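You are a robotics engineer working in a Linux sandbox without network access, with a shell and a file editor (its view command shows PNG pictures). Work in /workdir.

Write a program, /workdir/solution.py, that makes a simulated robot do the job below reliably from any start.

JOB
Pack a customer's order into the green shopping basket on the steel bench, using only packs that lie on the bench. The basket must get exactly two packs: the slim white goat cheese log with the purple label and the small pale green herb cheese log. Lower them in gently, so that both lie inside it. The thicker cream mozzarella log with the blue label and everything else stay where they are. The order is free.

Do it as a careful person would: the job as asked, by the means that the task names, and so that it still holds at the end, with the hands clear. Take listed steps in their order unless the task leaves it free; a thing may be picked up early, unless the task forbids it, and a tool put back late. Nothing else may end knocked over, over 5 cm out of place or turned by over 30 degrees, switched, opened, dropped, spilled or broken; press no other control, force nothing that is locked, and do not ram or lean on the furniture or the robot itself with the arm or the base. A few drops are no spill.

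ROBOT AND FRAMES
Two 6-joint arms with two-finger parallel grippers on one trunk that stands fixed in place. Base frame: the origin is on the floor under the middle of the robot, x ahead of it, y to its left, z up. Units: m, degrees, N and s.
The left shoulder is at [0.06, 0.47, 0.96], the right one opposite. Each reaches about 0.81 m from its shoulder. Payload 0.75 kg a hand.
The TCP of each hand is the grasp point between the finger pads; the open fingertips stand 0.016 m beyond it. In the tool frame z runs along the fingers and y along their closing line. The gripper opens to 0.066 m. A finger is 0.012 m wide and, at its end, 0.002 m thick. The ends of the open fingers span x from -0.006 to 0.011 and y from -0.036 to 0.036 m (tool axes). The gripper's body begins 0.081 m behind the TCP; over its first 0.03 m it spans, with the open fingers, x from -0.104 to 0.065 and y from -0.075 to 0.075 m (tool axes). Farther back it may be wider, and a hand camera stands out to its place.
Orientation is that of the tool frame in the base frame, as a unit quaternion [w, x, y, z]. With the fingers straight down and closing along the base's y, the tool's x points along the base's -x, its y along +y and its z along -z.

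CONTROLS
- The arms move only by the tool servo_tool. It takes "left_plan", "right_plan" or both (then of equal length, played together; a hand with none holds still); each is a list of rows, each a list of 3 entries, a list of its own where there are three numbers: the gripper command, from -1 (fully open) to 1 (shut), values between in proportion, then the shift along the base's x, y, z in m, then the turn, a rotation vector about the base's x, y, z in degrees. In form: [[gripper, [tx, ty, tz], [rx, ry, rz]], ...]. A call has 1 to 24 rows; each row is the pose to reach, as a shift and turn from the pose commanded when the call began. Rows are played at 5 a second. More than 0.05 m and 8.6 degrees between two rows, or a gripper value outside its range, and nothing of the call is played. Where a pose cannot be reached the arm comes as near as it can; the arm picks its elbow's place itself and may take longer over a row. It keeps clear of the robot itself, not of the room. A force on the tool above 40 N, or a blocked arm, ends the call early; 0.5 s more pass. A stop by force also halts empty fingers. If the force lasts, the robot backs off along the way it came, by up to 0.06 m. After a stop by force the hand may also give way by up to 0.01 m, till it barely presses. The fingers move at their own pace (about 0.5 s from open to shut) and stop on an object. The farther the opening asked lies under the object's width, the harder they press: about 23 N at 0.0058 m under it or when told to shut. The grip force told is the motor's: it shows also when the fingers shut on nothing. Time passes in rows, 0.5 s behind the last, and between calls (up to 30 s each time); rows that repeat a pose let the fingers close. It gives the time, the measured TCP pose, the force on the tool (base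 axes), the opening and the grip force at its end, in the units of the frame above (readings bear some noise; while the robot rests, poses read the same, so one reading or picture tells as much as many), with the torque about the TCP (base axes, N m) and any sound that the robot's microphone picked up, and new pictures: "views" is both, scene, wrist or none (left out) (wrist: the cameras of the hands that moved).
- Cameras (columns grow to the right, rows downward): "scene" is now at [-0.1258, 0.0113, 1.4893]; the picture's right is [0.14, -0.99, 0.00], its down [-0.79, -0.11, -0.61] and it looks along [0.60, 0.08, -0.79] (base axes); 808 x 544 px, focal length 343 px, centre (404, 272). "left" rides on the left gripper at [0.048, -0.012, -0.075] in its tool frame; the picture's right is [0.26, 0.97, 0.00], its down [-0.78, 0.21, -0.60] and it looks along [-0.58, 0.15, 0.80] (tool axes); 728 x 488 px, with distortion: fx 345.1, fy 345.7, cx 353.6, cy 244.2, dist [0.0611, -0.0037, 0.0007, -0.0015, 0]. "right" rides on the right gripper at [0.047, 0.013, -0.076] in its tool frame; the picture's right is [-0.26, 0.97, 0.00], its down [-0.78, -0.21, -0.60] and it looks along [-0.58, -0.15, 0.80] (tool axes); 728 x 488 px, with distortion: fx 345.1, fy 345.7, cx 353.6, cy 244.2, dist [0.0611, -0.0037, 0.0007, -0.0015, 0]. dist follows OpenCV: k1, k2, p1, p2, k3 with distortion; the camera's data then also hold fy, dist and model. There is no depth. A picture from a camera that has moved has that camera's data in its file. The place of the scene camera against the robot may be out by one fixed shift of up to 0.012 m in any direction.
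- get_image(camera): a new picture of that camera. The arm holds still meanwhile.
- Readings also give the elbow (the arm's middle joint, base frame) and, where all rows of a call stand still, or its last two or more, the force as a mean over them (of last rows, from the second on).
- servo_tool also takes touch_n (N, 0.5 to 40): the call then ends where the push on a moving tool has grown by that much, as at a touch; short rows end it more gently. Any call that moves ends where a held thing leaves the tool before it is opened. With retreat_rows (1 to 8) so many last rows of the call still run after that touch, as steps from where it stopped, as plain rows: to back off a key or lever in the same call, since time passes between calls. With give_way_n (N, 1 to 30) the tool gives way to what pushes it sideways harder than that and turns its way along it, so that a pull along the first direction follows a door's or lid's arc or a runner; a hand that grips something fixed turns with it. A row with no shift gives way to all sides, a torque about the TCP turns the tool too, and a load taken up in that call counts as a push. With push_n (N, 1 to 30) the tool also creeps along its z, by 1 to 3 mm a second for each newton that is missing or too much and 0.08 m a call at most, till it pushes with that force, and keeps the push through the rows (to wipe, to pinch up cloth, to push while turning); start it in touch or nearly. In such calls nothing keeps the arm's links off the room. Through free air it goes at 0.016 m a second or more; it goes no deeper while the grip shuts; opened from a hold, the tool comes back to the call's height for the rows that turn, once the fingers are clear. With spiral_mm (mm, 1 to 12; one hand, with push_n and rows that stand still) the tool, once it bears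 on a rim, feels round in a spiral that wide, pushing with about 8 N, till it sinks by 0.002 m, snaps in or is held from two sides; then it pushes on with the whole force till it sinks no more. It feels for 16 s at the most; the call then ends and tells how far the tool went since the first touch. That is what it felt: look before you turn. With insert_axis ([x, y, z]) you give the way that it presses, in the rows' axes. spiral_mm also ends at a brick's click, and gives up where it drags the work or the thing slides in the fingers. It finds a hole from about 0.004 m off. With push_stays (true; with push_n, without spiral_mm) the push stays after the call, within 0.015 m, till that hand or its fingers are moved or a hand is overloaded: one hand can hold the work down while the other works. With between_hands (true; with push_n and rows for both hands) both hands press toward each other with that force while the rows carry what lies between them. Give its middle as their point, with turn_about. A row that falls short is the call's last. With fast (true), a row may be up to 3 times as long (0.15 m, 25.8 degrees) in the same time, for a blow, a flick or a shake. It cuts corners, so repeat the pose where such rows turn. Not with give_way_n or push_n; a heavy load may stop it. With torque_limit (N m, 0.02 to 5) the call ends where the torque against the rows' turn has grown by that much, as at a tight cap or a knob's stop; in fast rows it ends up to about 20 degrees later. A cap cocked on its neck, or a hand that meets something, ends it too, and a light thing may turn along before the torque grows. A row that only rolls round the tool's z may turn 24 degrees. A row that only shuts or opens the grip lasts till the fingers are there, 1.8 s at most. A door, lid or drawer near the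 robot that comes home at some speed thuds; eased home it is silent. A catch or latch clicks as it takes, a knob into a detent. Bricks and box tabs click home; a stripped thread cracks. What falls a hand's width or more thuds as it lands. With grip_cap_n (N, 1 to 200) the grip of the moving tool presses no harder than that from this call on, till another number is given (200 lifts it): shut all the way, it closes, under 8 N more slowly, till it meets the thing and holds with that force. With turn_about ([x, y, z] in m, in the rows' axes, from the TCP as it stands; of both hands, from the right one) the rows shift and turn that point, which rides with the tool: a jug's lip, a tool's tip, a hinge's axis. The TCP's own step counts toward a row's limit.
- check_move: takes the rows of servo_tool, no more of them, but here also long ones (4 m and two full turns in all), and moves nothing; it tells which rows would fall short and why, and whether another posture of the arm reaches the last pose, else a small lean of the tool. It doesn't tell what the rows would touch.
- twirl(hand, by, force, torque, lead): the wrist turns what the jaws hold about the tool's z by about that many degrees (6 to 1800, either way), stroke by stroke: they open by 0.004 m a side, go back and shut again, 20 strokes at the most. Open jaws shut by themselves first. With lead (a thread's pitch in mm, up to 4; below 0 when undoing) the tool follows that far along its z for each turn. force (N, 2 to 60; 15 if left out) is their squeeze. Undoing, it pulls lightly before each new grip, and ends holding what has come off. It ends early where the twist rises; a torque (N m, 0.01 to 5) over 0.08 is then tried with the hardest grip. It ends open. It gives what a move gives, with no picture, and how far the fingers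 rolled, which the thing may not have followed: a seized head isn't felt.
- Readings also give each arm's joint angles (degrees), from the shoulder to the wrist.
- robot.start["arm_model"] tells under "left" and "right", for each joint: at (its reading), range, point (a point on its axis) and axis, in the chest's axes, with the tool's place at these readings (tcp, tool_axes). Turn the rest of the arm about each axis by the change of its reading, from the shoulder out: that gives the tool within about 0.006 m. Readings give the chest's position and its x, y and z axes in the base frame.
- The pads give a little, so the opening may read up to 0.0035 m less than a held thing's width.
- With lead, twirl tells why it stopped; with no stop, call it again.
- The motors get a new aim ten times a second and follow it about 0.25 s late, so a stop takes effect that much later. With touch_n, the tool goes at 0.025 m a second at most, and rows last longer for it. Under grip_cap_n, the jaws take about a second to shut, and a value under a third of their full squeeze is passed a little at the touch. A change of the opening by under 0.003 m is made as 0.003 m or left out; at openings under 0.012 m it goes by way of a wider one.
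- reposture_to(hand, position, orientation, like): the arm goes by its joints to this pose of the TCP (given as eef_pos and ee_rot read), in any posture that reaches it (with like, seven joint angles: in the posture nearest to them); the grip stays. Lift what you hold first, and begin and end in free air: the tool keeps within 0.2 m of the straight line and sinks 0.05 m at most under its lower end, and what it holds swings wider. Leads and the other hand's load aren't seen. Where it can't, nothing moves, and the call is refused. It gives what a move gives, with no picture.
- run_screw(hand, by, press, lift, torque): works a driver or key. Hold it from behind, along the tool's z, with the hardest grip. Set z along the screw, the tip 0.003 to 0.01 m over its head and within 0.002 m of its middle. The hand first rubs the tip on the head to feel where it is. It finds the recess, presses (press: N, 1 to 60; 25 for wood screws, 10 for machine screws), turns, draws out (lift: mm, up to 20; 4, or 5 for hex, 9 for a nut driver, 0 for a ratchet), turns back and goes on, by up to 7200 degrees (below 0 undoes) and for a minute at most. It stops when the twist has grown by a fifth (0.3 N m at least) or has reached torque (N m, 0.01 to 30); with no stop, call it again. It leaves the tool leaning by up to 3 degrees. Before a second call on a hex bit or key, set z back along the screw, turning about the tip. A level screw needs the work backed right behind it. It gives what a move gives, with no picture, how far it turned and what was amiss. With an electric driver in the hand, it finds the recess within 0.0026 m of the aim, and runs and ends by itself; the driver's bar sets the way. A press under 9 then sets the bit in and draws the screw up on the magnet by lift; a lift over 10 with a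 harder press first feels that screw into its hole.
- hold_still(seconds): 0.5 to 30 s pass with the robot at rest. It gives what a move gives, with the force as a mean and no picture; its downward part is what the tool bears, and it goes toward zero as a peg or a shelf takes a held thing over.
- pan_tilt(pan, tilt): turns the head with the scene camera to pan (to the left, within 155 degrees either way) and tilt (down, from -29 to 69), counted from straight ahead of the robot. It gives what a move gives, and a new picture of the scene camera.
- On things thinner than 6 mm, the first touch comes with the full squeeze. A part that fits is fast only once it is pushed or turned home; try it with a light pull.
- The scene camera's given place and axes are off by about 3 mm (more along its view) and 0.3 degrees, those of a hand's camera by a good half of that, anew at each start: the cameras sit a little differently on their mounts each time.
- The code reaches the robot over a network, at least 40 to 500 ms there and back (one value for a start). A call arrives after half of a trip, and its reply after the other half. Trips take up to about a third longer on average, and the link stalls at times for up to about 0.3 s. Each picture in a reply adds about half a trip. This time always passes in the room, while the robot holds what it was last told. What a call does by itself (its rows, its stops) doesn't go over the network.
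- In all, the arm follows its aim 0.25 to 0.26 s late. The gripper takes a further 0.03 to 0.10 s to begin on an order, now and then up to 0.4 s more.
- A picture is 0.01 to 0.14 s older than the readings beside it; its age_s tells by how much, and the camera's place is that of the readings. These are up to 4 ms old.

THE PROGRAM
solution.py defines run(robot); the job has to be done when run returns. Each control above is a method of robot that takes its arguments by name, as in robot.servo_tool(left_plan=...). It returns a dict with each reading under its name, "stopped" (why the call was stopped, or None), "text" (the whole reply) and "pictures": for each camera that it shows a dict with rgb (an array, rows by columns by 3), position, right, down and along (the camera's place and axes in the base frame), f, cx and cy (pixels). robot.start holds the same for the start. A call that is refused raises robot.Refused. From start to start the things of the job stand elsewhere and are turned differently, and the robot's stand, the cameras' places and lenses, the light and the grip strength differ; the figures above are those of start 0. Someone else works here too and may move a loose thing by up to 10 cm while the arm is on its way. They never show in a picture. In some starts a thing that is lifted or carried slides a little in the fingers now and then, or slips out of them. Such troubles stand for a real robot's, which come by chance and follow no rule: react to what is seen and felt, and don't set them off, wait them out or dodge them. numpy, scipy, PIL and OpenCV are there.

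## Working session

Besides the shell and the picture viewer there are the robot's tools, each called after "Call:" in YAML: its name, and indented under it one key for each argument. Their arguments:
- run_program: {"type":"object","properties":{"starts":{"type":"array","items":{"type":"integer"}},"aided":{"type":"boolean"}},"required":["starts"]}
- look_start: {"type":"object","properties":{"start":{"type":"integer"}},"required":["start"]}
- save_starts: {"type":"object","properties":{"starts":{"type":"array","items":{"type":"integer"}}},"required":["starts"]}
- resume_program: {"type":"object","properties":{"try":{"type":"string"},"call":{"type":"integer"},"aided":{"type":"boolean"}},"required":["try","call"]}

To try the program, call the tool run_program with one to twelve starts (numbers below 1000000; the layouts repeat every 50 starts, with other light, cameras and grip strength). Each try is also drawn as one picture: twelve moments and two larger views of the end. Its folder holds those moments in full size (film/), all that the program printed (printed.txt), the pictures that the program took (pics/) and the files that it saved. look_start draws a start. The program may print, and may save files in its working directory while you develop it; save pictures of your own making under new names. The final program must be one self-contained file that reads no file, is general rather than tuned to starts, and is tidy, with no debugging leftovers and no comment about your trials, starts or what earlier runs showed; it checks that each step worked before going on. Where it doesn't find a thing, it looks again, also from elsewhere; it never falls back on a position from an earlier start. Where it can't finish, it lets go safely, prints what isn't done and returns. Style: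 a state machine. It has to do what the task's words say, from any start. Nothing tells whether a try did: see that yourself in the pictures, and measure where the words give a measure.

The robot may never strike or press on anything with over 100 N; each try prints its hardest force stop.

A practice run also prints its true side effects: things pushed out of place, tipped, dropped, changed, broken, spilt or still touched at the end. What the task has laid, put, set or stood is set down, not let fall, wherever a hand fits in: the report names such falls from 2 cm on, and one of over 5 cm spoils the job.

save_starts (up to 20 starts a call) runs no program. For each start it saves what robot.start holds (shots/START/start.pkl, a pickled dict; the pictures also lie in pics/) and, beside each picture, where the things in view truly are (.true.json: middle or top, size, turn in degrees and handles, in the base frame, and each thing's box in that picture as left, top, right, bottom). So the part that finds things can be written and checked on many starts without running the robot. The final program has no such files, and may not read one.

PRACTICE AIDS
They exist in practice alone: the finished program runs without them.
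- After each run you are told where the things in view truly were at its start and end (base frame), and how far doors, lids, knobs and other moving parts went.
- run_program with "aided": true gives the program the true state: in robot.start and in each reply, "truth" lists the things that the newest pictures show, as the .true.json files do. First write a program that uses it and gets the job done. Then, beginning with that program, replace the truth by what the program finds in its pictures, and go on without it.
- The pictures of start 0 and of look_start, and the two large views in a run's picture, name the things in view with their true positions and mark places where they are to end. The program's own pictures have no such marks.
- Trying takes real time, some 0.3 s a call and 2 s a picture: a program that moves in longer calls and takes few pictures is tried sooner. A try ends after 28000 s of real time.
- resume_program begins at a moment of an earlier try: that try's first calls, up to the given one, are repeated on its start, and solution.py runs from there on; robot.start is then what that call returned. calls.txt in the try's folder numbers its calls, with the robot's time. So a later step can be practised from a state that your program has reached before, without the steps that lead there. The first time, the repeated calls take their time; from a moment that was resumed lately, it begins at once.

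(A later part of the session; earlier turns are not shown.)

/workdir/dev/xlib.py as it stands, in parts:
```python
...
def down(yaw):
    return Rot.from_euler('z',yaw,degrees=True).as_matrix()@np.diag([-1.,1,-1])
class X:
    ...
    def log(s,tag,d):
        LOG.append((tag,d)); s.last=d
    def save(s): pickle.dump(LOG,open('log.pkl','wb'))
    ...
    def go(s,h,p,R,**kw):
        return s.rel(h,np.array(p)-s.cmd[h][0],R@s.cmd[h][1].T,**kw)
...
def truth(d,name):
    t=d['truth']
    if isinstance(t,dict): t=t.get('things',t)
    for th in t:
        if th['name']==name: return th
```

View /workdir/runs/002_start0/film.png

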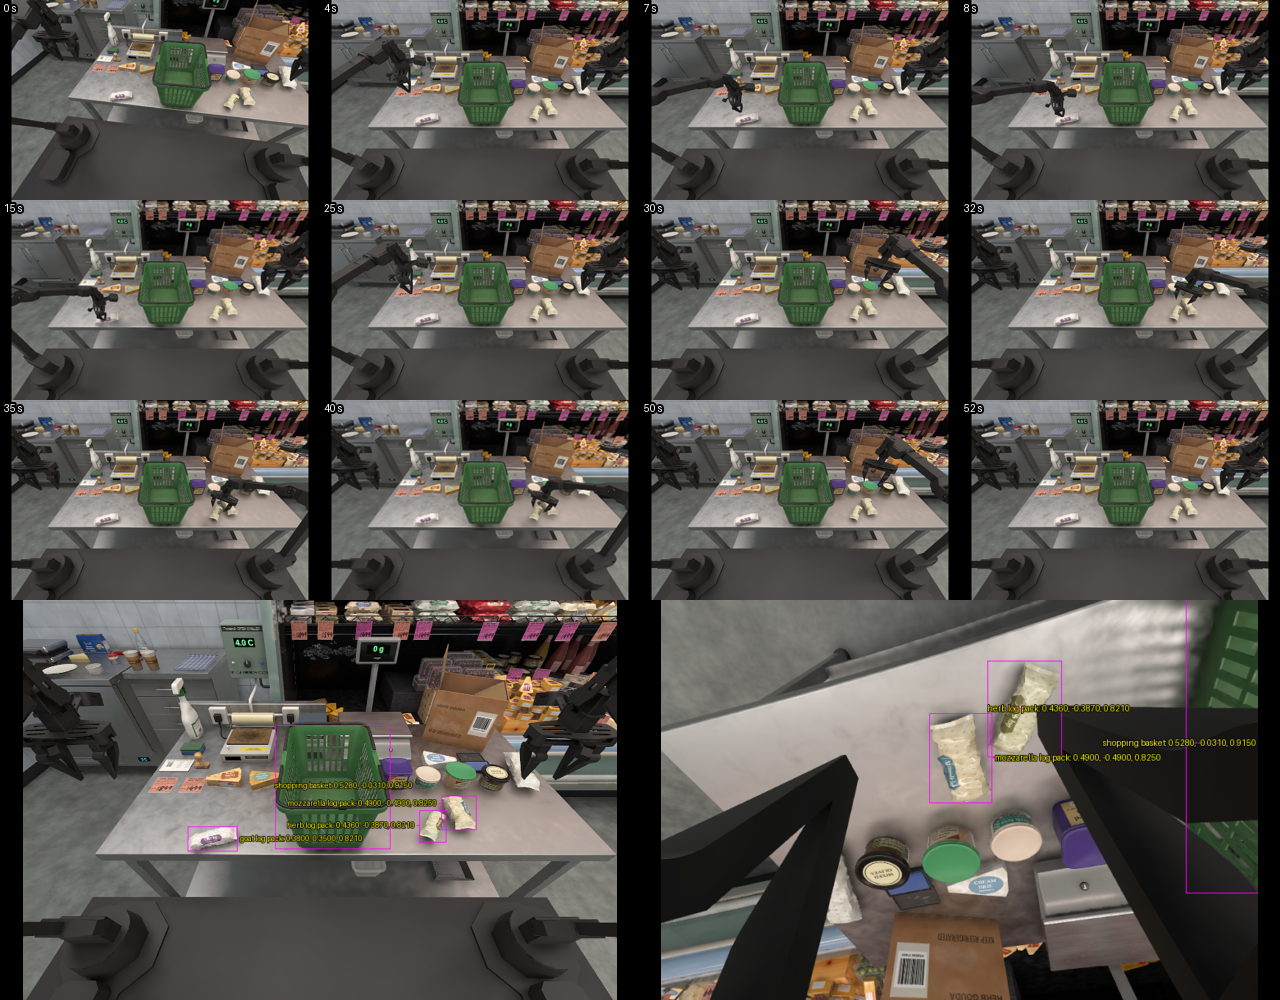

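```bash
cd /workdir; cat > dev/vz.py <<'E'
import numpy as np, cv2, pickle, json
from scipy.spatial.transform import Rotation as Rot
def proj(cam,P):
    P=np.atleast_2d(P)-np.array(cam['position'])
    x=P@np.array(cam['right']);y=P@np.array(cam['down']);z=P@np.array(cam['along'])
    x=x/z;y=y/z
    if 'dist' in cam:
        k1,k2,p1,p2,k3=cam['dist'];r=x*x+y*y;g=1+r*(k1+r*(k2+r*k3))
        x,y=x*g+2*p1*x*y+p2*(r+2*x*x),y*g+p1*(r+2*y*y)+2*p2*x*y
    return np.stack([cam['f']*x+cam['cx'],cam.get('fy',cam['f'])*y+cam['cy']],1)
def poly(im,cam,P,col,closed=True,s=1):
    P=np.array(P,float); 
    if closed: P=np.vstack([P,P[:1]])
    Q=np.vstack([np.linspace(a,b,8) for a,b in zip(P[:-1],P[1:])])
    cv2.polylines(im,[np.round(((proj(cam,Q)+.5)*s-.5)*16).astype(np.int32)],False,col,1,cv2.LINE_AA,4)
def rect(c,yaw,l,w,z):
    a=np.radians(yaw);u=np.array([np.cos(a),np.sin(a),0]);v=np.array([-np.sin(a),np.cos(a),0]);c=np.array([c[0],c[1],z])
    return [c+u*l/2*i+v*w/2*j for i,j in((1,1),(1,-1),(-1,-1),(-1,1))]
def tile(ims,n,path,scale=1):
    ims=[cv2.resize(i,None,fx=scale,fy=scale,interpolation=cv2.INTER_AREA) if scale!=1 else i for i in ims]
    h=max(i.shape[0] for i in ims);w=max(i.shape[1] for i in ims)
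    M=np.zeros((h*((len(ims)+n-1)//n),w*n,3),np.uint8)
    for k,i in enumerate(ims):
        if i.ndim==2: i=np.dstack([i]*3)
        M[k//n*h:k//n*h+i.shape[0],k%n*w:k%n*w+i.shape[1]]=i
    cv2.imwrite(path,M[...,::-1])
def q2R(q): return Rot.from_quat([q[1],q[2],q[3],q[0]]).as_matrix()
E
cat > /tmp/v.py <<'E'
import sys; sys.path.insert(0,'/workdir/dev')
from vz import *
L=pickle.load(open('/workdir/runs/002_start0/log.pkl','rb'))
print(L[2][1].keys(), L[2][1]['truth'])
ims=[]
for tag,d in L:
    if tag in('h1.0','h0.9','h0.87'):
        for c in('left','right'):
            if c in d['pictures']:
                cam=d['pictures'][c];im=cam['rgb'].copy()
                for t in d['truth']:
                    if 'log' in t['name']: poly(im,cam,rect(t['centre'],t['yaw'],*t['size'][:2],0.821),(255,0,0))
                ims.append(im)
tile(ims,3,'/tmp/a.png',0.75)
E
python3 /tmp/v.py
```

```text
dict_keys(['stopped', 'text', 'time', 'left_eef_pos', 'left_ee_rot', 'left_wrist_force', 'left_moment', 'left_width', 'left_gripper_force', 'left_joint angles', 'left_elbow', 'right_eef_pos', 'right_ee_rot', 'right_wrist_force', 'right_moment', 'right_width', 'right_gripper_force', 'right_joint angles', 'right_elbow', "left joints allow a turn about the tool's z of", 'chest position', 'chest axes', 'head pan, tilt', 'truth', 'pictures']) [{'name': 'goat log pack', 'centre': [0.38, 0.35, 0.821], 'size': [0.15, 0.05, 0.042], 'yaw': -73.0, 'tilt': 0, 'foot_top_z': [0.8, 0.842]}, {'name': 'shopping basket', 'centre': [0.528, -0.031, 0.915], 'size': [0.43, 0.3, 0.23], 'yaw': -179.0, 'tilt': 0, 'foot_top_z': [0.8, 1.03]}, {'name': 'herb log pack', 'centre': [0.436, -0.387, 0.821], 'size': [0.13, 0.05, 0.042], 'yaw': -34.0, 'tilt': 0, 'foot_top_z': [0.8, 0.842]}, {'name': 'mozzarella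 log pack', 'centre': [0.49, -0.49, 0.825], 'size': [0.15, 0.064, 0.05], 'yaw': 0.0, 'tilt': 0, 'foot_top_z': [0.8, 0.85]}, {'name': 'shopping basket right handle', 'centre': [0.366, -0.034, 1.034], 'handles': [[0.319, -0.033, 1.034]], 'moves': 'turns', 'axis': [0.01, -1.0, 0.0], 'pivot': [0.488, -0.031, 1.034], 'now': 90.0, 'shut_open': [90.0, -12.0]}, {'name': 'fresh cut baby swiss wedge', 'centre': [0.678, 0.391, 0.818], 'size': [0.14, 0.095, 0.036], 'yaw': -80.0, 'tilt': 0, 'foot_top_z': [0.8, 0.836]}, {'name': 'fresh cut alpine reserve wedge', 'centre': [0.682, 0.219, 0.816], 'size': [0.135, 0.095, 0.032], 'yaw': 100.0, 'tilt': 0, 'foot_top_z': [0.8, 0.832]}, {'name': 'spare price tag', 'centre': [0.66, 0.52, 0.801], 'size': [0.088, 0.09, 0.002], 'yaw': -90.0, 'tilt': 0, 'foot_top_z': [0.8, 0.802]}]
```

View /tmp/a.png

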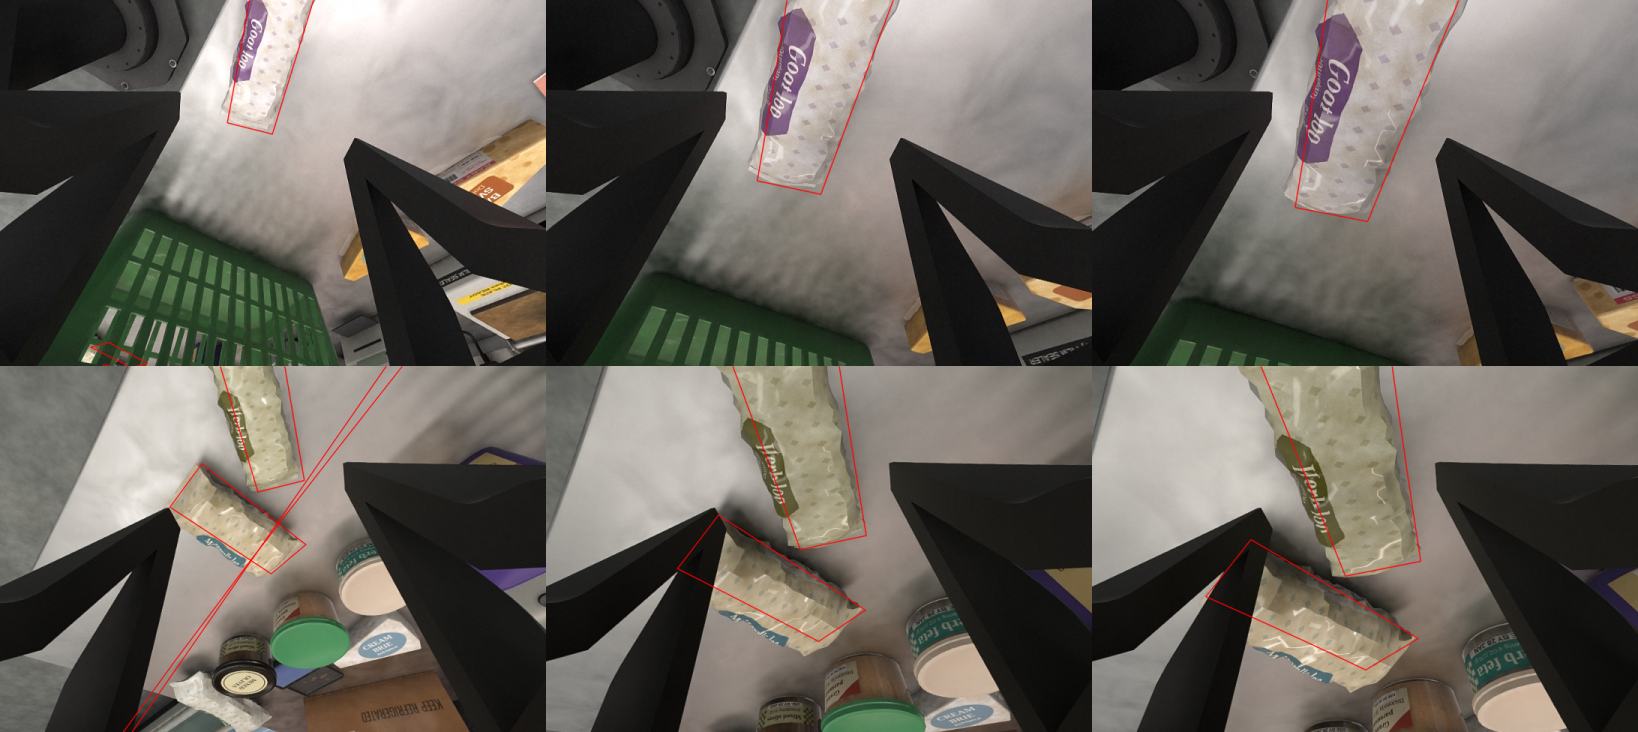

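```bash
cd /workdir; cat > /tmp/v.py <<'E'
import sys; sys.path.insert(0,'/workdir/dev')
from vz import *
ims=[]
for s in range(1,13):
    d=pickle.load(open(f'shots/{s}/start.pkl','rb'))
    for c in ('right',):
        cam=d['pictures'][c];im=cam['rgb'].copy()
        for t in json.load(open(f'shots/{s}/pics/000_{c}.true.json'))['things']:
            if 'log' in t['name']: poly(im,cam,rect(t['centre'],t['yaw'],*t['size'][:2],0.821),(255,0,0))
            if 'lid' in t['name']: 
                a=np.linspace(0,6.28,20);poly(im,cam,np.c_[t['centre'][0]+t['size'][0]/2*np.cos(a),t['centre'][1]+t['size'][0]/2*np.sin(a),a*0+t['foot_top_z'][1]],(255,0,0))
        ims.append(im[:400,100:650])
tile(ims,4,'/tmp/a.png',0.72)
E
python3 /tmp/v.py
```

```text
(no output)
```

View /tmp/a.png

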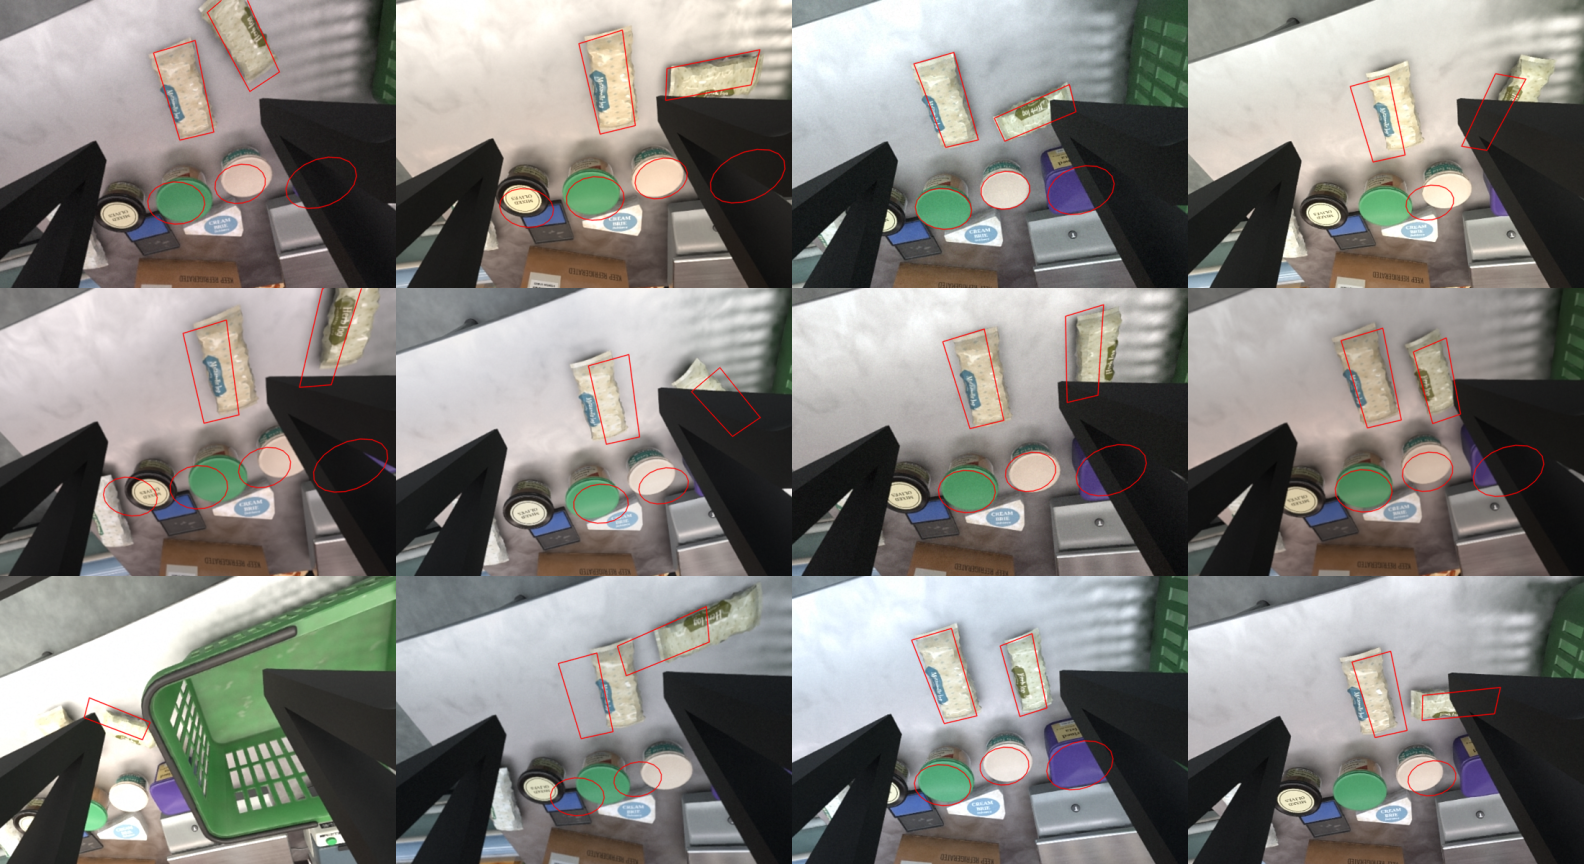

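```bash
cd /workdir; python3 -c "
import pickle
L=pickle.load(open('runs/002_start0/log.pkl','rb'))
print(L[2][1]['pictures']['left'].keys())"
cat > dev/e2.py <<'E'
def run(robot):
    x=X(robot)
    try:
        d=robot.pan_tilt(pan=0,tilt=45); x.log('pan',d)
        h='right'
        b=truth(robot.start,'shopping basket')['centre']
        m=truth(robot.start,'mozzarella log pack')['centre']
        y0=m[1]
        for p,yaw in (((0.3,y0,1.16),0),((0.3,y0,1.08),0),((0.3,y0,1.0),0),((0.33,y0,0.92),0),((0.33,y0,1.0),0),((0.33,y0,1.10),0),
                      ((0.40,y0,1.10),0),((0.40,y0-0.08,1.10),0),((0.40,y0+0.06,1.10),0),((0.40,y0+0.06,1.10),-45),((0.45,y0+0.1,1.12),-90),((0.45,y0+0.05,1.12),-135),
                      ((0.45,y0-0.1,1.12),-45),((0.45,y0-0.1,1.12),0),((0.45,y0-0.1,1.12),45),((0.45,y0-0.1,1.12),90),((0.45,y0-0.1,1.02),90),((0.45,y0-0.1,0.95),90),
                      ((0.45,y0-0.1,1.15),45),((0.42,y0+0.2,1.15),0),((0.42,b[1]-0.05,1.13),0),((0.42,b[1]-0.05,1.13),-45),((0.3,-0.47,1.16),0)):
            x.go(h,p,down(yaw),views='both',tag='v',hold=2)
    finally: x.save()
E
cat dev/xlib.py dev/e2.py > solution.py
```

```text
dict_keys(['position', 'right', 'down', 'along', 'f', 'cx', 'cy', 'fy', 'dist', 'model', 'age_s', 'rgb'])
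```

Call:
run_program:
  starts: [10,4]
  aided: true

```text
start 10: the program ran to its end; ended at 60 s after 24 calls; force stops 0; side effects: none; picture: runs/003_start10/film.png
truly, at the start (base frame, m): goat log pack middle [0.5, 0.329, 0.821], turned -88.0 degrees; shopping basket middle [0.47, -0.02, 0.915], turned -90.0 degrees; herb log pack middle [0.379, -0.357, 0.821], turned -82.0 degrees; mozzarella log pack middle [0.44, -0.49, 0.825], turned 0.0 degrees; shopping basket right handle middle [0.471, -0.182, 1.034], turned to 90.0 degrees (shut 90.0, open -12.0); shopping basket left handle middle [0.471, 0.142, 1.034], turned to 90.0 degrees (shut 90.0, open -12.0); tub lid middle [0.62, -0.43, 0.851], turned -90.0 degrees; tub lid middle [0.63, -0.56, 0.86], turned -80.0 degrees
truly, at the end (base frame, m): goat log pack middle [0.5, 0.329, 0.821], turned -88.0 degrees; shopping basket middle [0.47, -0.02, 0.915], turned -90.0 degrees; herb log pack middle [0.379, -0.357, 0.821], turned -82.0 degrees; mozzarella log pack middle [0.44, -0.49, 0.825], turned 0.0 degrees; shopping basket left handle middle [0.471, 0.142, 1.034], turned to 90.0 degrees (shut 90.0, open -12.0); shopping basket right handle middle [0.471, -0.182, 1.034], turned to 90.0 degrees (shut 90.0, open -12.0); tub lid middle [0.63, -0.56, 0.86], turned -80.0 degrees
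truly, parts that move: shopping basket right handle turns from 90 (shut) to -12 (open) degrees: 90 at the start, 90 to 90 on the way, 90 at the end; shopping basket left handle turns from 90 (shut) to -12 (open) degrees: 90 at the start, 90 to 90 on the way, 90 at the end; deli scale tare button slides from 0 (shut) to 2 (open) mm: -0 at the start, -0 to -0 on the way, -0 at the end
.1 -0.1] F [-12.3, 4.5, -8.1] w 0.0659 0.0 [-16.3, -1.2, 0.0, 84.0, 0.0, 97.2, -16.3]
v right t 19.2 cmd [ 0.4  -0.43  1.1 ] err mm [ 1.5 -0.3 -6.7] rot [-0.1  1.1  0.1] F [-0.7, -0.9, -5.4] w 0.0659 0.1 [6.6, -2.0, 0.0, 86.0, 0.0, 97.1, 6.5]
v right t 22.0 cmd [ 0.4  -0.43  1.1 ] err mm [ 1.   0.1 -5.9] rot [-0.4  1.  -0. ] F [4.1, 0.1, 0.2] w 0.0659 0.1 [6.9, -2.0, 0.0, 85.9, -0.3, 97.2, 51.8]
v right t 24.8 cmd [ 0.45 -0.39  1.12] err mm [-1.3 -1.1 -1.7] rot [-0.9  0.7 -0. ] F [-14.8, -4.1, -11.0] w 0.0659 0.2 [11.8, 9.6, 0.0, 66.6, -0.7, 104.8, 101.6]
v right t 27.6 cmd [ 0.45 -0.44  1.12] err mm [ 3.2  1.1 -7.4] rot [-0.5  2.1  0.2] F [11.0, 1.0, 6.0] w 0.0659 0.0 [4.7, 9.8, 0.0, 67.4, -0.3, 105.1, 139.4]
v right t 31.5 cmd [ 0.45 -0.59  1.12] err mm [-1.5  2.6 -1.3] rot [-0.3  0.2 -0.1] F [-14.7, 5.4, -8.4] w 0.0659 0.0 [-16.6, 11.1, 0.0, 64.3, -0.4, 104.7, 28.4]
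v right t 34.3 cmd [ 0.45 -0.59  1.12] err mm [ 0.2  0.1 -2.2] rot [ 0.2 -0.  -0.2] F [2.9, -0.5, 5.5] w 0.0659 0.1 [-17.2, 11.5, 0.0, 63.9, 0.3, 104.7, -17.0]
v right t 37.1 cmd [ 0.45 -0.59  1.12] err mm [-0.4  0.5 -2.5] rot [ 0.7  0.2 -0.4] F [-2.1, 0.7, 1.8] w 0.0659 0.0 [-17.4, 11.5, 0.0, 64.0, 0.6, 104.9, -61.7]
v right t 39.8 cmd [ 0.45 -0.59  1.12] err mm [-0.6  0.  -1.7] rot [ 1.   0.6 -0.2] F [-0.2, 0.8, 2.4] w 0.0659 0.1 [-17.5, 12.0, 0.0, 63.1, 0.7, 105.8, -107.2]
v right t 42.0 cmd [ 0.45 -0.59  1.02] err mm [  0.1  -0.2 -11.7] rot [ 1.4  1.9 -0.2] F [15.6, -4.4, 3.6] w 0.0659 0.1 [-17.5, 11.5, 0.0, 85.1, 0.7, 85.7, -107.5]
v right t 44.1 cmd [ 0.45 -0.59  0.95] err mm [-3.2  0.7  0.9] rot [1.  0.3 0. ] F [-0.1, 0.6, 4.9] w 0.0659 0.0 [-17.5, 12.0, 0.0, 95.6, 0.7, 73.0, -107.7]
v right t 46.9 cmd [ 0.45 -0.59  1.15] err mm [-0.9  0.3 -0.8] rot [0.7 0.1 0.2] F [-16.9, 6.0, -13.6] w 0.0659 0.1 [-17.4, 13.8, 0.0, 54.3, 0.7, 112.1, -62.5]
v right t 50.4 cmd [ 0.42 -0.29  1.15] err mm [ 0.4 -0.1 -3.6] rot [-0.3 -0.1  0.5] F [-14.3, -8.6, -12.3] w 0.0659 0.1 [26.7, 12.3, 0.0, 57.0, -0.4, 110.8, 26.0]
v right t 52.4 cmd [ 0.42 -0.07  1.13] err mm [  0.8 -89.    4.3] rot [-0.2 -0.5  0.2] F [-10.1, -9.2, -10.4] w 0.0659 0.0 [40.9, 37.6, 0.0, 17.2, -0.5, 124.9, 40.3]
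v right t 55.3 cmd [ 0.42 -0.07  1.13] err mm [  3.  -86.9   3.3] rot [-0.1 -1.2  0.1] F [0.8, 0.8, -2.2] w 0.0659 0.0 [41.1, 38.4, 0.0, 15.9, -0.9, 124.9, 85.4]
v right t 59.5 cmd [ 0.3  -0.47  1.16] err mm [  3.  -91.1   4.2] rot [ 0.5  0.3 -0.2] F [5.9, -1.8, -0.5] w 0.0659 0.1 [-20.8, -15.4, 0.0, 86.1, 0.3, 109.7, -20.6]

start 4: the program ran to its end; ended at 56 s after 24 calls; force stops 0; side effects: none; picture: runs/003_start4/film.png
truly, at the start (base frame, m): goat log pack middle [0.415, 0.363, 0.821], turned 143.0 degrees; shopping basket middle [0.47, -0.02, 0.915], turned -90.0 degrees; herb log pack middle [0.475, -0.302, 0.821], turned -25.0 degrees; shopping basket right handle middle [0.471, -0.182, 1.034], turned to 90.0 degrees (shut 90.0, open -12.0); mozzarella log pack middle [0.44, -0.49, 0.825], turned 0.0 degrees; shopping basket left handle middle [0.471, 0.142, 1.034], turned to 90.0 degrees (shut 90.0, open -12.0); tub lid middle [0.62, -0.43, 0.851], turned -90.0 degrees
truly, at the end (base frame, m): goat log pack middle [0.415, 0.363, 0.821], turned 143.0 degrees; shopping basket middle [0.47, -0.02, 0.915], turned -90.0 degrees; herb log pack middle [0.475, -0.302, 0.821], turned -25.0 degrees; mozzarella log pack middle [0.44, -0.49, 0.825], turned 0.0 degrees; shopping basket left handle middle [0.471, 0.142, 1.034], turned to 90.0 degrees (shut 90.0, open -12.0); shopping basket right handle middle [0.471, -0.182, 1.034], turned to 90.0 degrees (shut 90.0, open -12.0); tub lid middle [0.63, -0.56, 0.86], turned -80.0 degrees
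truly, parts that move: shopping basket right handle turns from 90 (shut) to -12 (open) degrees: 90 at the start, 90 to 90 on the way, 90 at the end; shopping basket left handle turns from 90 (shut) to -12 (open) degrees: 90 at the start, 90 to 90 on the way, 90 at the end
6 -1.7] rot [ 0.3 -0.   0.1] F [-13.0, 3.8, -8.7] w 0.066 0.0 [-16.4, -0.9, 0.0, 83.7, 0.2, 97.2, -16.4]
v right t 17.6 cmd [ 0.4  -0.43  1.1 ] err mm [ 0.9 -0.4 -7.5] rot [0.1 1.1 0.2] F [1.9, -0.6, -2.1] w 0.066 0.0 [6.5, -2.1, 0.0, 86.3, 0.2, 97.0, 6.3]
v right t 20.2 cmd [ 0.4  -0.43  1.1 ] err mm [ 0.7 -0.4 -6. ] rot [-0.4  1.2 -0. ] F [-0.4, -0.6, -3.8] w 0.066 0.0 [6.8, -2.1, 0.0, 86.1, -0.3, 97.2, 51.7]
v right t 22.8 cmd [ 0.45 -0.39  1.12] err mm [-1.1 -1.  -2.1] rot [-0.8  1.   0.2] F [-16.1, -3.3, -11.8] w 0.066 0.2 [11.8, 9.7, 0.0, 66.4, -0.6, 104.9, 101.4]
v right t 25.4 cmd [ 0.45 -0.44  1.12] err mm [ 3.7  1.8 -8.2] rot [-0.8  2.2  0.7] F [12.9, 1.1, 6.2] w 0.066 0.1 [4.9, 9.9, 0.0, 67.4, -0.6, 104.9, 139.1]
v right t 29.2 cmd [ 0.45 -0.59  1.12] err mm [-1.  -0.1 -2.1] rot [-0.3  0.2 -0.2] F [-16.2, 5.2, -12.6] w 0.066 0.1 [-17.0, 11.3, 0.0, 64.2, -0.3, 104.7, 28.1]
v right t 31.8 cmd [ 0.45 -0.59  1.12] err mm [-0.3  0.2 -2.2] rot [ 0.1  0.  -0.5] F [1.6, -0.9, 5.0] w 0.066 0.0 [-17.2, 11.4, 0.0, 64.2, 0.1, 104.6, -16.8]
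v right t 34.4 cmd [ 0.45 -0.59  1.12] err mm [-0.4  0.4 -2.3] rot [ 0.6  0.3 -0.3] F [-2.6, 0.8, 1.3] w 0.066 0.0 [-17.3, 11.6, 0.0, 63.9, 0.6, 105.0, -62.0]
v right t 37.0 cmd [ 0.45 -0.59  1.12] err mm [-0.7  0.3 -1.8] rot [1.1 0.8 0. ] F [-5.7, 2.3, -1.8] w 0.066 0.0 [-17.5, 12.1, 0.0, 63.1, 0.8, 105.9, -107.3]
v right t 39.0 cmd [ 0.45 -0.59  1.02] err mm [  0.2   0.4 -10. ] rot [1.3 1.8 0. ] F [15.9, -3.5, 4.8] w 0.066 0.1 [-17.4, 11.3, 0.0, 85.0, 0.7, 85.7, -107.4]
v right t 40.9 cmd [ 0.45 -0.59  0.95] err mm [-1.   0.9  1.6] rot [ 0.8  0.2 -0.1] F [2.9, -1.1, 7.0] w 0.066 0.1 [-17.3, 12.3, 0.0, 95.0, 0.7, 73.1, -107.5]
v right t 43.5 cmd [ 0.45 -0.59  1.15] err mm [-1.  -0.7 -2.6] rot [0.7 0.2 0.2] F [-18.1, 5.1, -14.3] w 0.066 0.1 [-17.5, 13.8, 0.0, 54.7, 0.6, 111.9, -62.5]
v right t 46.9 cmd [ 0.42 -0.29  1.15] err mm [-0.9 -0.3 -2.8] rot [-0.6  0.1  0.3] F [-15.4, -9.4, -13.6] w 0.066 0.0 [26.8, 12.3, 0.0, 56.9, -0.4, 111.1, 26.3]
v right t 48.7 cmd [ 0.42 -0.07  1.13] err mm [ -0.2 -91.5   7.9] rot [-0.2 -0.6  0.2] F [-3.5, -2.1, 1.2] w 0.066 0.1 [40.8, 37.4, 0.0, 16.8, -0.7, 125.5, 40.2]
v right t 51.3 cmd [ 0.42 -0.07  1.13] err mm [ -0.3 -91.2   3.1] rot [-1.1 -0.   0.3] F [-9.5, -8.2, -5.8] w 0.066 0.0 [41.0, 38.3, 0.0, 16.3, -1.0, 126.3, 85.0]
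v right t 55.3 cmd [ 0.3  -0.47  1.16] err mm [  2.8 -92.6   2. ] rot [ 0.6  0.7 -0.1] F [2.4, 0.2, -4.4] w 0.066 0.0 [-21.0, -15.2, 0.0, 86.4, 0.2, 109.7, -20.9]
```

```bash
cd /workdir; cat > dev/ba.py <<'E'
import sys; sys.path.insert(0,'/workdir/dev')
from vz import *
from scipy.optimize import least_squares
from scipy.sparse import lil_matrix
np.set_printoptions(precision=1,suppress=True,linewidth=200)
def camR(c): return np.array([c['right'],c['down'],c['along']]).T
def norm(c,p):
    K=np.array([[c['f'],0,c['cx']],[0,c.get('fy',c['f']),c['cy']],[0,0,1]])
    return cv2.undistortPoints(np.array(p,float).reshape(-1,1,2),K,np.array(c.get('dist',np.zeros(5)),float)).reshape(-1,2)
def run(path,h):
    L=pickle.load(open(path+'/log.pkl','rb'))
    V=[d for t,d in L if h in d['pictures'] and t!='start']
    cams=[d['pictures'][h] for d in V]+[L[1][1]['pictures']['scene']]
    med=np.median([c['rgb'].max(2) for c in cams[:-1]],0); mx=np.percentile([c['rgb'].max(2) for c in cams[:-1]],85,axis=0)
    mask=cv2.erode((mx>75).astype(np.uint8),np.ones((15,15)))
    sift=cv2.SIFT_create(contrastThreshold=0.015);F=[]
    for i,c in enumerate(cams):
        k,de=sift.detectAndCompute(cv2.cvtColor(c['rgb'],cv2.COLOR_RGB2GRAY),mask if i<len(V) else None)
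        F.append((norm(c,[a.pt for a in k]),np.sqrt(de/de.sum(1,keepdims=True))))
    par={}
    def find(a):
        while par.setdefault(a,a)!=a: a=par[a]
        return a
    bf=cv2.BFMatcher()
    for i in range(len(cams)):
        for j in range(i):
            m=[a for a,b in bf.knnMatch(F[i][1],F[j][1],k=2) if a.distance<0.75*b.distance]
            if len(m)<15: continue
            p=F[i][0][[a.queryIdx for a in m]];q=F[j][0][[a.trainIdx for a in m]]
            E,inl=cv2.findEssentialMat(p,q,np.eye(3),cv2.RANSAC,0.999,1.2/345)
            if inl is None or inl.sum()<14: continue
            for a,o in zip(m,inl.ravel()):
                if o: par[find((i,a.queryIdx))]=find((j,a.trainIdx))
    T={}
    for a in list(par): T.setdefault(find(a),[]).append(a)
    T=[t for t in T.values() if len(t)>=3 and len({a[0] for a in t})==len(t)]
    R0=np.array([camR(c) for c in cams]);P0=np.array([c['position'] for c in cams]);n=len(cams)
    def tri(t,R,P):
        A=np.zeros((3,3));b=np.zeros(3)
        for i,k in t:
            d=R[i]@np.r_[F[i][0][k],1];d/=np.linalg.norm(d);M=np.eye(3)-np.outer(d,d);A+=M;b+=M@P[i]
        return np.linalg.solve(A+1e-4*np.eye(3),b+1e-4*(P[i]+0.6*d))
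    rng=np.random.default_rng(0)
    T=[t for t in T if any(a[0]==n-1 for a in t) or len(t)>4 or rng.random()<0.4]
    x=np.zeros((n,6));X=np.array([tri(t,R0,P0) for t in T])
    for it,fs in enumerate((10,3,1,1)):
        ci=np.array([a[0] for t in T for a in t]);pi=np.array([k for k,t in enumerate(T) for a in t]);uv=np.array([F[a[0]][0][a[1]] for t in T for a in t])
        W=np.tile(np.r_[[1/0.2]*3,[1/0.005]*3],(n,1));W[-1]=np.r_[[1/0.005]*3,[1/0.005]*3]
        w=np.ones(len(ci))
        for k in range(12):
            def res(x,X):
                R=Rot.from_rotvec(x[:,:3]).as_matrix()@R0;P=P0+x[:,3:]
                Y=np.einsum('nji,nj->ni',R[ci],X[pi]-P[ci]);return (Y[:,:2]/np.maximum(Y[:,2:],0.02)-uv)*345
            r=res(x,X);w=1/np.sqrt(1+(r**2).sum(1)/fs**2)
            Jc=np.stack([(res(x+np.eye(6)[a]*1e-6,X)-r)/1e-6 for a in range(6)],2)*w[:,None,None]
            Jp=np.stack([(res(x,X+np.eye(3)[a]*1e-6)-r)/1e-6 for a in range(3)],2)*w[:,None,None];rw=r*w[:,None]
            U=np.zeros((n,6,6));np.add.at(U,ci,Jc.transpose(0,2,1)@Jc);Vv=np.zeros((len(T),3,3))+np.eye(3)*30;np.add.at(Vv,pi,Jp.transpose(0,2,1)@Jp)
            Wm=np.zeros((n,len(T),6,3));np.add.at(Wm,(ci,pi),Jc.transpose(0,2,1)@Jp)
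            gc=np.zeros((n,6));np.add.at(gc,ci,np.einsum('nij,ni->nj',Jc,rw));gp=np.zeros((len(T),3));np.add.at(gp,pi,np.einsum('nij,ni->nj',Jp,rw))
            gc+=W**2*x;Vi=np.linalg.inv(Vv)
            Y=(Wm@Vi[None]).transpose(0,2,1,3).reshape(n*6,-1);Wf=Wm.transpose(0,2,1,3).reshape(n*6,-1)
            S=-Y@Wf.T
            for a in range(n): S[a*6:a*6+6,a*6:a*6+6]+=U[a]+np.diag(W[a]**2)
            dx=-np.linalg.solve(S,gc.ravel()-Y@gp.ravel());dX=-np.einsum('nij,nj->ni',Vi,gp+(Wf.T@dx).reshape(-1,3))
            x+=dx.reshape(n,6);X+=np.clip(dX,-.2,.2)
        e=np.linalg.norm(res(x,X),axis=1);bad=np.zeros(len(T));np.maximum.at(bad,pi,e)
        keep=bad<fs*3;T=[t for t,k in zip(T,keep) if k];X=X[keep]
    print('rms',np.median(e),'scene obs',(ci==n-1).sum(),np.degrees(x[-1,:3]),x[-1,3:]*1000)
    for i,d in enumerate(V):
        Rt=q2R(d[h+'_ee_rot']);pt=np.array(d[h+'_eef_pos']);dR=Rot.from_rotvec(x[i,:3]).as_matrix()
        dt=P0[i]+x[i,3:]+dR@(pt-P0[i])-pt
        print(i,(ci==i).sum(),np.array(d[h+'_joint angles'])[[0,1,3,4,5,6]],'base',np.degrees(x[i,:3]),'tool',np.degrees(Rt.T@x[i,:3]),'tcp mm',dt*1000)
    return x,cams
if __name__=='__main__': run(sys.argv[1],sys.argv[2])
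E
python3 dev/ba.py runs/003_start10 right;python3 dev/ba.py runs/003_start4 right
```

```text
rms 0.237480631652099 scene obs 35 [ 0.5  0.  -0.4] [ 0.2 -4.9  0.6]
0 327 [ -4.9 -19.1  90.6   0.1 108.9  -5. ] base [-6.7 -0.2 -1.9] tool [ 6.7 -0.2  1.9] tcp mm [  1.2 -13.5   1.3]
1 295 [ -4.7 -21.4 108.3   0.   93.7  -4.9] base [-7.1 -0.2  0.1] tool [ 7.1 -0.2 -0.1] tcp mm [  1.4 -13.8   2.1]
2 149 [ -4.6 -21.4 122.9   0.   78.2  -4.7] base [-7.  -0.2  2. ] tool [ 7.  -0.2 -2.1] tcp mm [  1.8 -12.8   2.5]
3 61 [ -3.9 -10.3 128.8  -0.1  61.1  -4. ] base [-6.2 -0.4  4.2] tool [ 6.2 -0.4 -4.2] tcp mm [ 2.2 -8.3  2.4]
4 167 [ -4.4 -14.4 118.4  -0.1  77.2  -4.4] base [-7.  -0.3  2.4] tool [ 7.  -0.3 -2.2] tcp mm [  1.7 -11.4   2.6]
5 320 [ -4.5 -15.7 100.2  -0.1  96.5  -4.4] base [-7.2 -0.2 -0.2] tool [ 7.2 -0.2  0.3] tcp mm [  1.3 -12.7   1.9]
6 251 [-3.5 -3.7 87.1 -0.1 96.6 -3.7] base [-7.1 -0.3 -0.3] tool [ 7.1 -0.3  0.3] tcp mm [  1.  -10.5   2.5]
7 266 [-16.3  -1.2  84.    0.   97.2 -16.3] base [-6.8  1.4 -0.4] tool [6.8 1.3 0.4] tcp mm [-2.4 -9.6  1.2]
8 172 [ 6.6 -2.  86.   0.  97.1  6.5] base [-7.1 -1.6 -0.2] tool [ 7.1 -1.6  0.4] tcp mm [  3.3 -10.    3.3]
9 160 [ 6.9 -2.  85.9 -0.3 97.2 51.8] base [-7.2 -1.6 -0.2] tool [ 3.9 -6.2  0.4] tcp mm [  2.3 -10.6   3.2]
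10 20 [ 11.8   9.6  66.6  -0.7 104.8 101.6] base [-6.8 -2.  -1.3] tool [-2.  -6.8  1.4] tcp mm [ 1.7 -7.5  4.5]
11 4 [  4.7   9.8  67.4  -0.3 105.1 139.4] base [-6.7 -0.9 -1.1] tool [-5.3 -4.1  1.3] tcp mm [ 0.4 -8.1  2.3]
12 154 [-16.6  11.1  64.3  -0.4 104.7  28.4] base [-6.7  1.5 -1.3] tool [ 5.8 -3.7  1.4] tcp mm [-3.1 -7.6  1.6]
13 255 [-17.2  11.5  63.9   0.3 104.7 -17. ] base [-6.6  1.5 -1.4] tool [6.6 1.4 1.4] tcp mm [-2.1 -7.1  1. ]
14 134 [-17.4  11.5  64.    0.6 104.9 -61.7] base [-6.5  1.5 -1.4] tool [3.6 5.6 1.4] tcp mm [-1.9 -5.5  0.3]
15 59 [ -17.5   12.    63.1    0.7  105.8 -107.2] base [-6.2  1.6 -1.4] tool [-1.6  6.2  1.5] tcp mm [-2.2 -5.5 -0.1]
16 24 [ -17.5   11.5   85.1    0.7   85.7 -107.5] base [-5.3  1.1  1.5] tool [-1.1  5.4 -1.3] tcp mm [-3.3 -7.1 -2. ]
17 27 [ -17.5   12.    95.6    0.7   73.  -107.7] base [-4.6  0.7  2.9] tool [-0.7  4.6 -2.9] tcp mm [-3.2 -5.  -1.6]
18 139 [-17.4  13.8  54.3   0.7 112.1 -62.5] base [-6.2  1.3 -2.3] tool [3.4 5.3 2.3] tcp mm [-1.9 -5.1 -0.2]
19 95 [ 26.7  12.3  57.   -0.4 110.8  26. ] base [-5.9 -3.8 -2.2] tool [ 5.9 -3.8  2.2] tcp mm [ 5.5 -5.4  4.8]
20 56 [ 40.9  37.6  17.2  -0.5 124.9  40.3] base [-5.5 -3.  -4.1] tool [ 5.5 -3.   4. ] tcp mm [-0.5 -2.2 -3.7]
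21 67 [ 41.1  38.4  15.9  -0.9 124.9  85.4] base [-3.9 -4.5 -4.3] tool [-0.3 -6.   4.2] tcp mm [-0.9 -1.5  3.8]
22 264 [-20.8 -15.4  86.1   0.3 109.7 -20.6] base [-6.4  1.8 -2.1] tool [6.4 1.7 2.1] tcp mm [ -3.1 -12.2   0.4]
rms 0.22887017565957393 scene obs 4 [ 0.1  0.2 -0. ] [-1.   0.7 -2.9]
0 254 [ -4.8 -19.2  90.6   0.2 108.9  -4.8] base [-3.6 -1.8 -2.5] tool [ 3.6 -1.8  2.5] tcp mm [ 2.7 -8.7  1.2]
1 204 [ -4.8 -21.8 108.4   0.2  94.2  -4.9] base [-3.9 -1.9 -1.4] tool [ 3.9 -1.9  1.4] tcp mm [ 2.7 -8.2  2. ]
2 117 [ -5.  -21.9 122.8   0.2  78.7  -5.1] base [-3.8 -1.8 -0.3] tool [ 3.8 -1.8  0.3] tcp mm [ 2.8 -7.3  3.3]
3 48 [ -4.6 -10.4 128.9   0.2  61.1  -4.9] base [-3.3 -1.9  0.8] tool [ 3.3 -1.9 -0.9] tcp mm [ 2.7 -4.1  3.3]
4 102 [ -4.5 -14.6 118.7   0.2  77.2  -4.8] base [-3.8 -1.9 -0.1] tool [ 3.8 -1.9  0.2] tcp mm [ 2.4 -6.6  2.6]
5 243 [ -4.5 -15.9 100.2   0.2  96.5  -4.7] base [-3.9 -1.8 -1.5] tool [ 3.9 -1.8  1.6] tcp mm [ 2.3 -8.   1.6]
6 244 [-3.6 -3.6 86.8  0.2 96.8 -3.8] base [-3.8 -1.9 -1.6] tool [ 3.8 -1.9  1.6] tcp mm [ 2.1 -6.8  1.6]
7 234 [-16.4  -0.9  83.7   0.2  97.2 -16.4] base [-4.1 -0.8 -1.6] tool [ 4.1 -0.8  1.6] tcp mm [-0.5 -7.2  0.8]
8 177 [ 6.5 -2.1 86.3  0.2 97.   6.3] base [-3.4 -2.6 -1.5] tool [ 3.4 -2.6  1.6] tcp mm [ 3.9 -5.9  2.5]
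9 121 [ 6.8 -2.1 86.1 -0.3 97.2 51.7] base [-3.4 -2.6 -1.6] tool [ 0.5 -4.2  1.7] tcp mm [ 2.7 -5.3  2.2]
10 28 [ 11.8   9.7  66.4  -0.6 104.9 101.4] base [-3.1 -2.9 -2.1] tool [-2.8 -3.   2.2] tcp mm [ 2.1 -3.4  1.7]
11 3 [  4.9   9.9  67.4  -0.6 104.9 139.1] base [-3.5 -2.5 -2.1] tool [-4.2 -0.7  2.3] tcp mm [ 1.7 -2.   1. ]
12 132 [-17.   11.3  64.2  -0.3 104.7  28.1] base [-4.1 -0.7 -2.1] tool [ 2.4 -3.4  2.1] tcp mm [-2.1 -5.6 -0.1]
13 196 [-17.2  11.4  64.2   0.1 104.6 -16.8] base [-4.1 -0.7 -2.1] tool [ 4.1 -0.8  2.1] tcp mm [-0.9 -6.  -0.1]
14 89 [-17.3  11.6  63.9   0.6 105.  -62. ] base [-4.  -0.7 -2.1] tool [3.4 2.3 2.1] tcp mm [ 0.6 -6.   0.1]
15 44 [ -17.5   12.1   63.1    0.8  105.9 -107.3] base [-3.9 -0.7 -2. ] tool [0.7 3.9 2.1] tcp mm [ 1.5 -4.9 -1. ]
16 29 [ -17.4   11.3   85.     0.7   85.7 -107.4] base [-3.7 -0.5 -0.6] tool [0.5 3.6 0.7] tcp mm [ 1.7 -4.9 -0.7]
17 21 [ -17.3   12.3   95.     0.7   73.1 -107.5] base [-3.3 -0.3  0.3] tool [ 0.3  3.3 -0.3] tcp mm [ 2.4 -3.8 -0.1]
18 91 [-17.5  13.8  54.7   0.6 111.9 -62.5] base [-3.9 -0.8 -2.6] tool [3.3 2.2 2.6] tcp mm [ 0.5 -5.4 -0.7]
19 86 [ 26.8  12.3  56.9  -0.4 111.1  26.3] base [-2.  -3.6 -2.6] tool [ 2.  -3.6  2.7] tcp mm [ 5.4 -3.4  3.7]
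20 33 [ 40.8  37.4  16.8  -0.7 125.5  40.2] base [-0.4 -4.  -3.5] tool [ 0.4 -4.   3.6] tcp mm [ 5.  -0.7  6.1]
21 38 [ 41.   38.3  16.3  -1.  126.3  85. ] base [-0.7 -3.9 -3.4] tool [-2.2 -3.2  3.5] tcp mm [ 3.1 -0.9  3.5]
22 209 [-21.  -15.2  86.4   0.2 109.7 -20.9] base [-4.1 -0.5 -2.5] tool [ 4.  -0.6  2.5] tcp mm [-0.4 -8.7  0.5]
```

```bash
cd /workdir; cat > /tmp/v.py <<'E'
import sys; sys.path.insert(0,'/workdir/dev')
from vz import *
L=pickle.load(open('runs/003_start10/log.pkl','rb'))
V=[d for t,d in L if t=='v']
ims=[]
for i in (3,5,9,10,16,17,19,20):
    d=V[i];cam=d['pictures']['scene'];s=3
    im=cv2.resize(cam['rgb'],None,fx=s,fy=s,interpolation=cv2.INTER_CUBIC)
    im=(255*(im/255.)**0.6).astype(np.uint8)
    R=q2R(d['right_ee_rot']);p=np.array(d['right_eef_pos'])
    T=lambda P:np.array(P)@R.T+p
    for sg in(1,-1): poly(im,cam,T([[0,0.034*sg,0.016],[0,0.034*sg,-0.0]]),(255,0,0),False,s)
    poly(im,cam,T([[0,0,0],[0,0,-0.2]]),(255,255,0),False,s)
    for z in(-0.081,-0.111): poly(im,cam,T([[-0.104,-0.075,z],[-0.104,0.075,z],[0.065,0.075,z],[0.065,-0.075,z]]),(0,255,255),True,s)
    poly(im,cam,[T([0,0,-0.2]),d['right_elbow']],(255,255,0),False,s)
    c=(proj(cam,T([0,0,-0.1]))[0]*s).astype(int)
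    ims.append(cv2.getRectSubPix(im,(420,520),(float(c[0]),float(c[1]))))
tile(ims,4,'/tmp/a.png')
E
python3 /tmp/v.py
```

```text
(no output)
```

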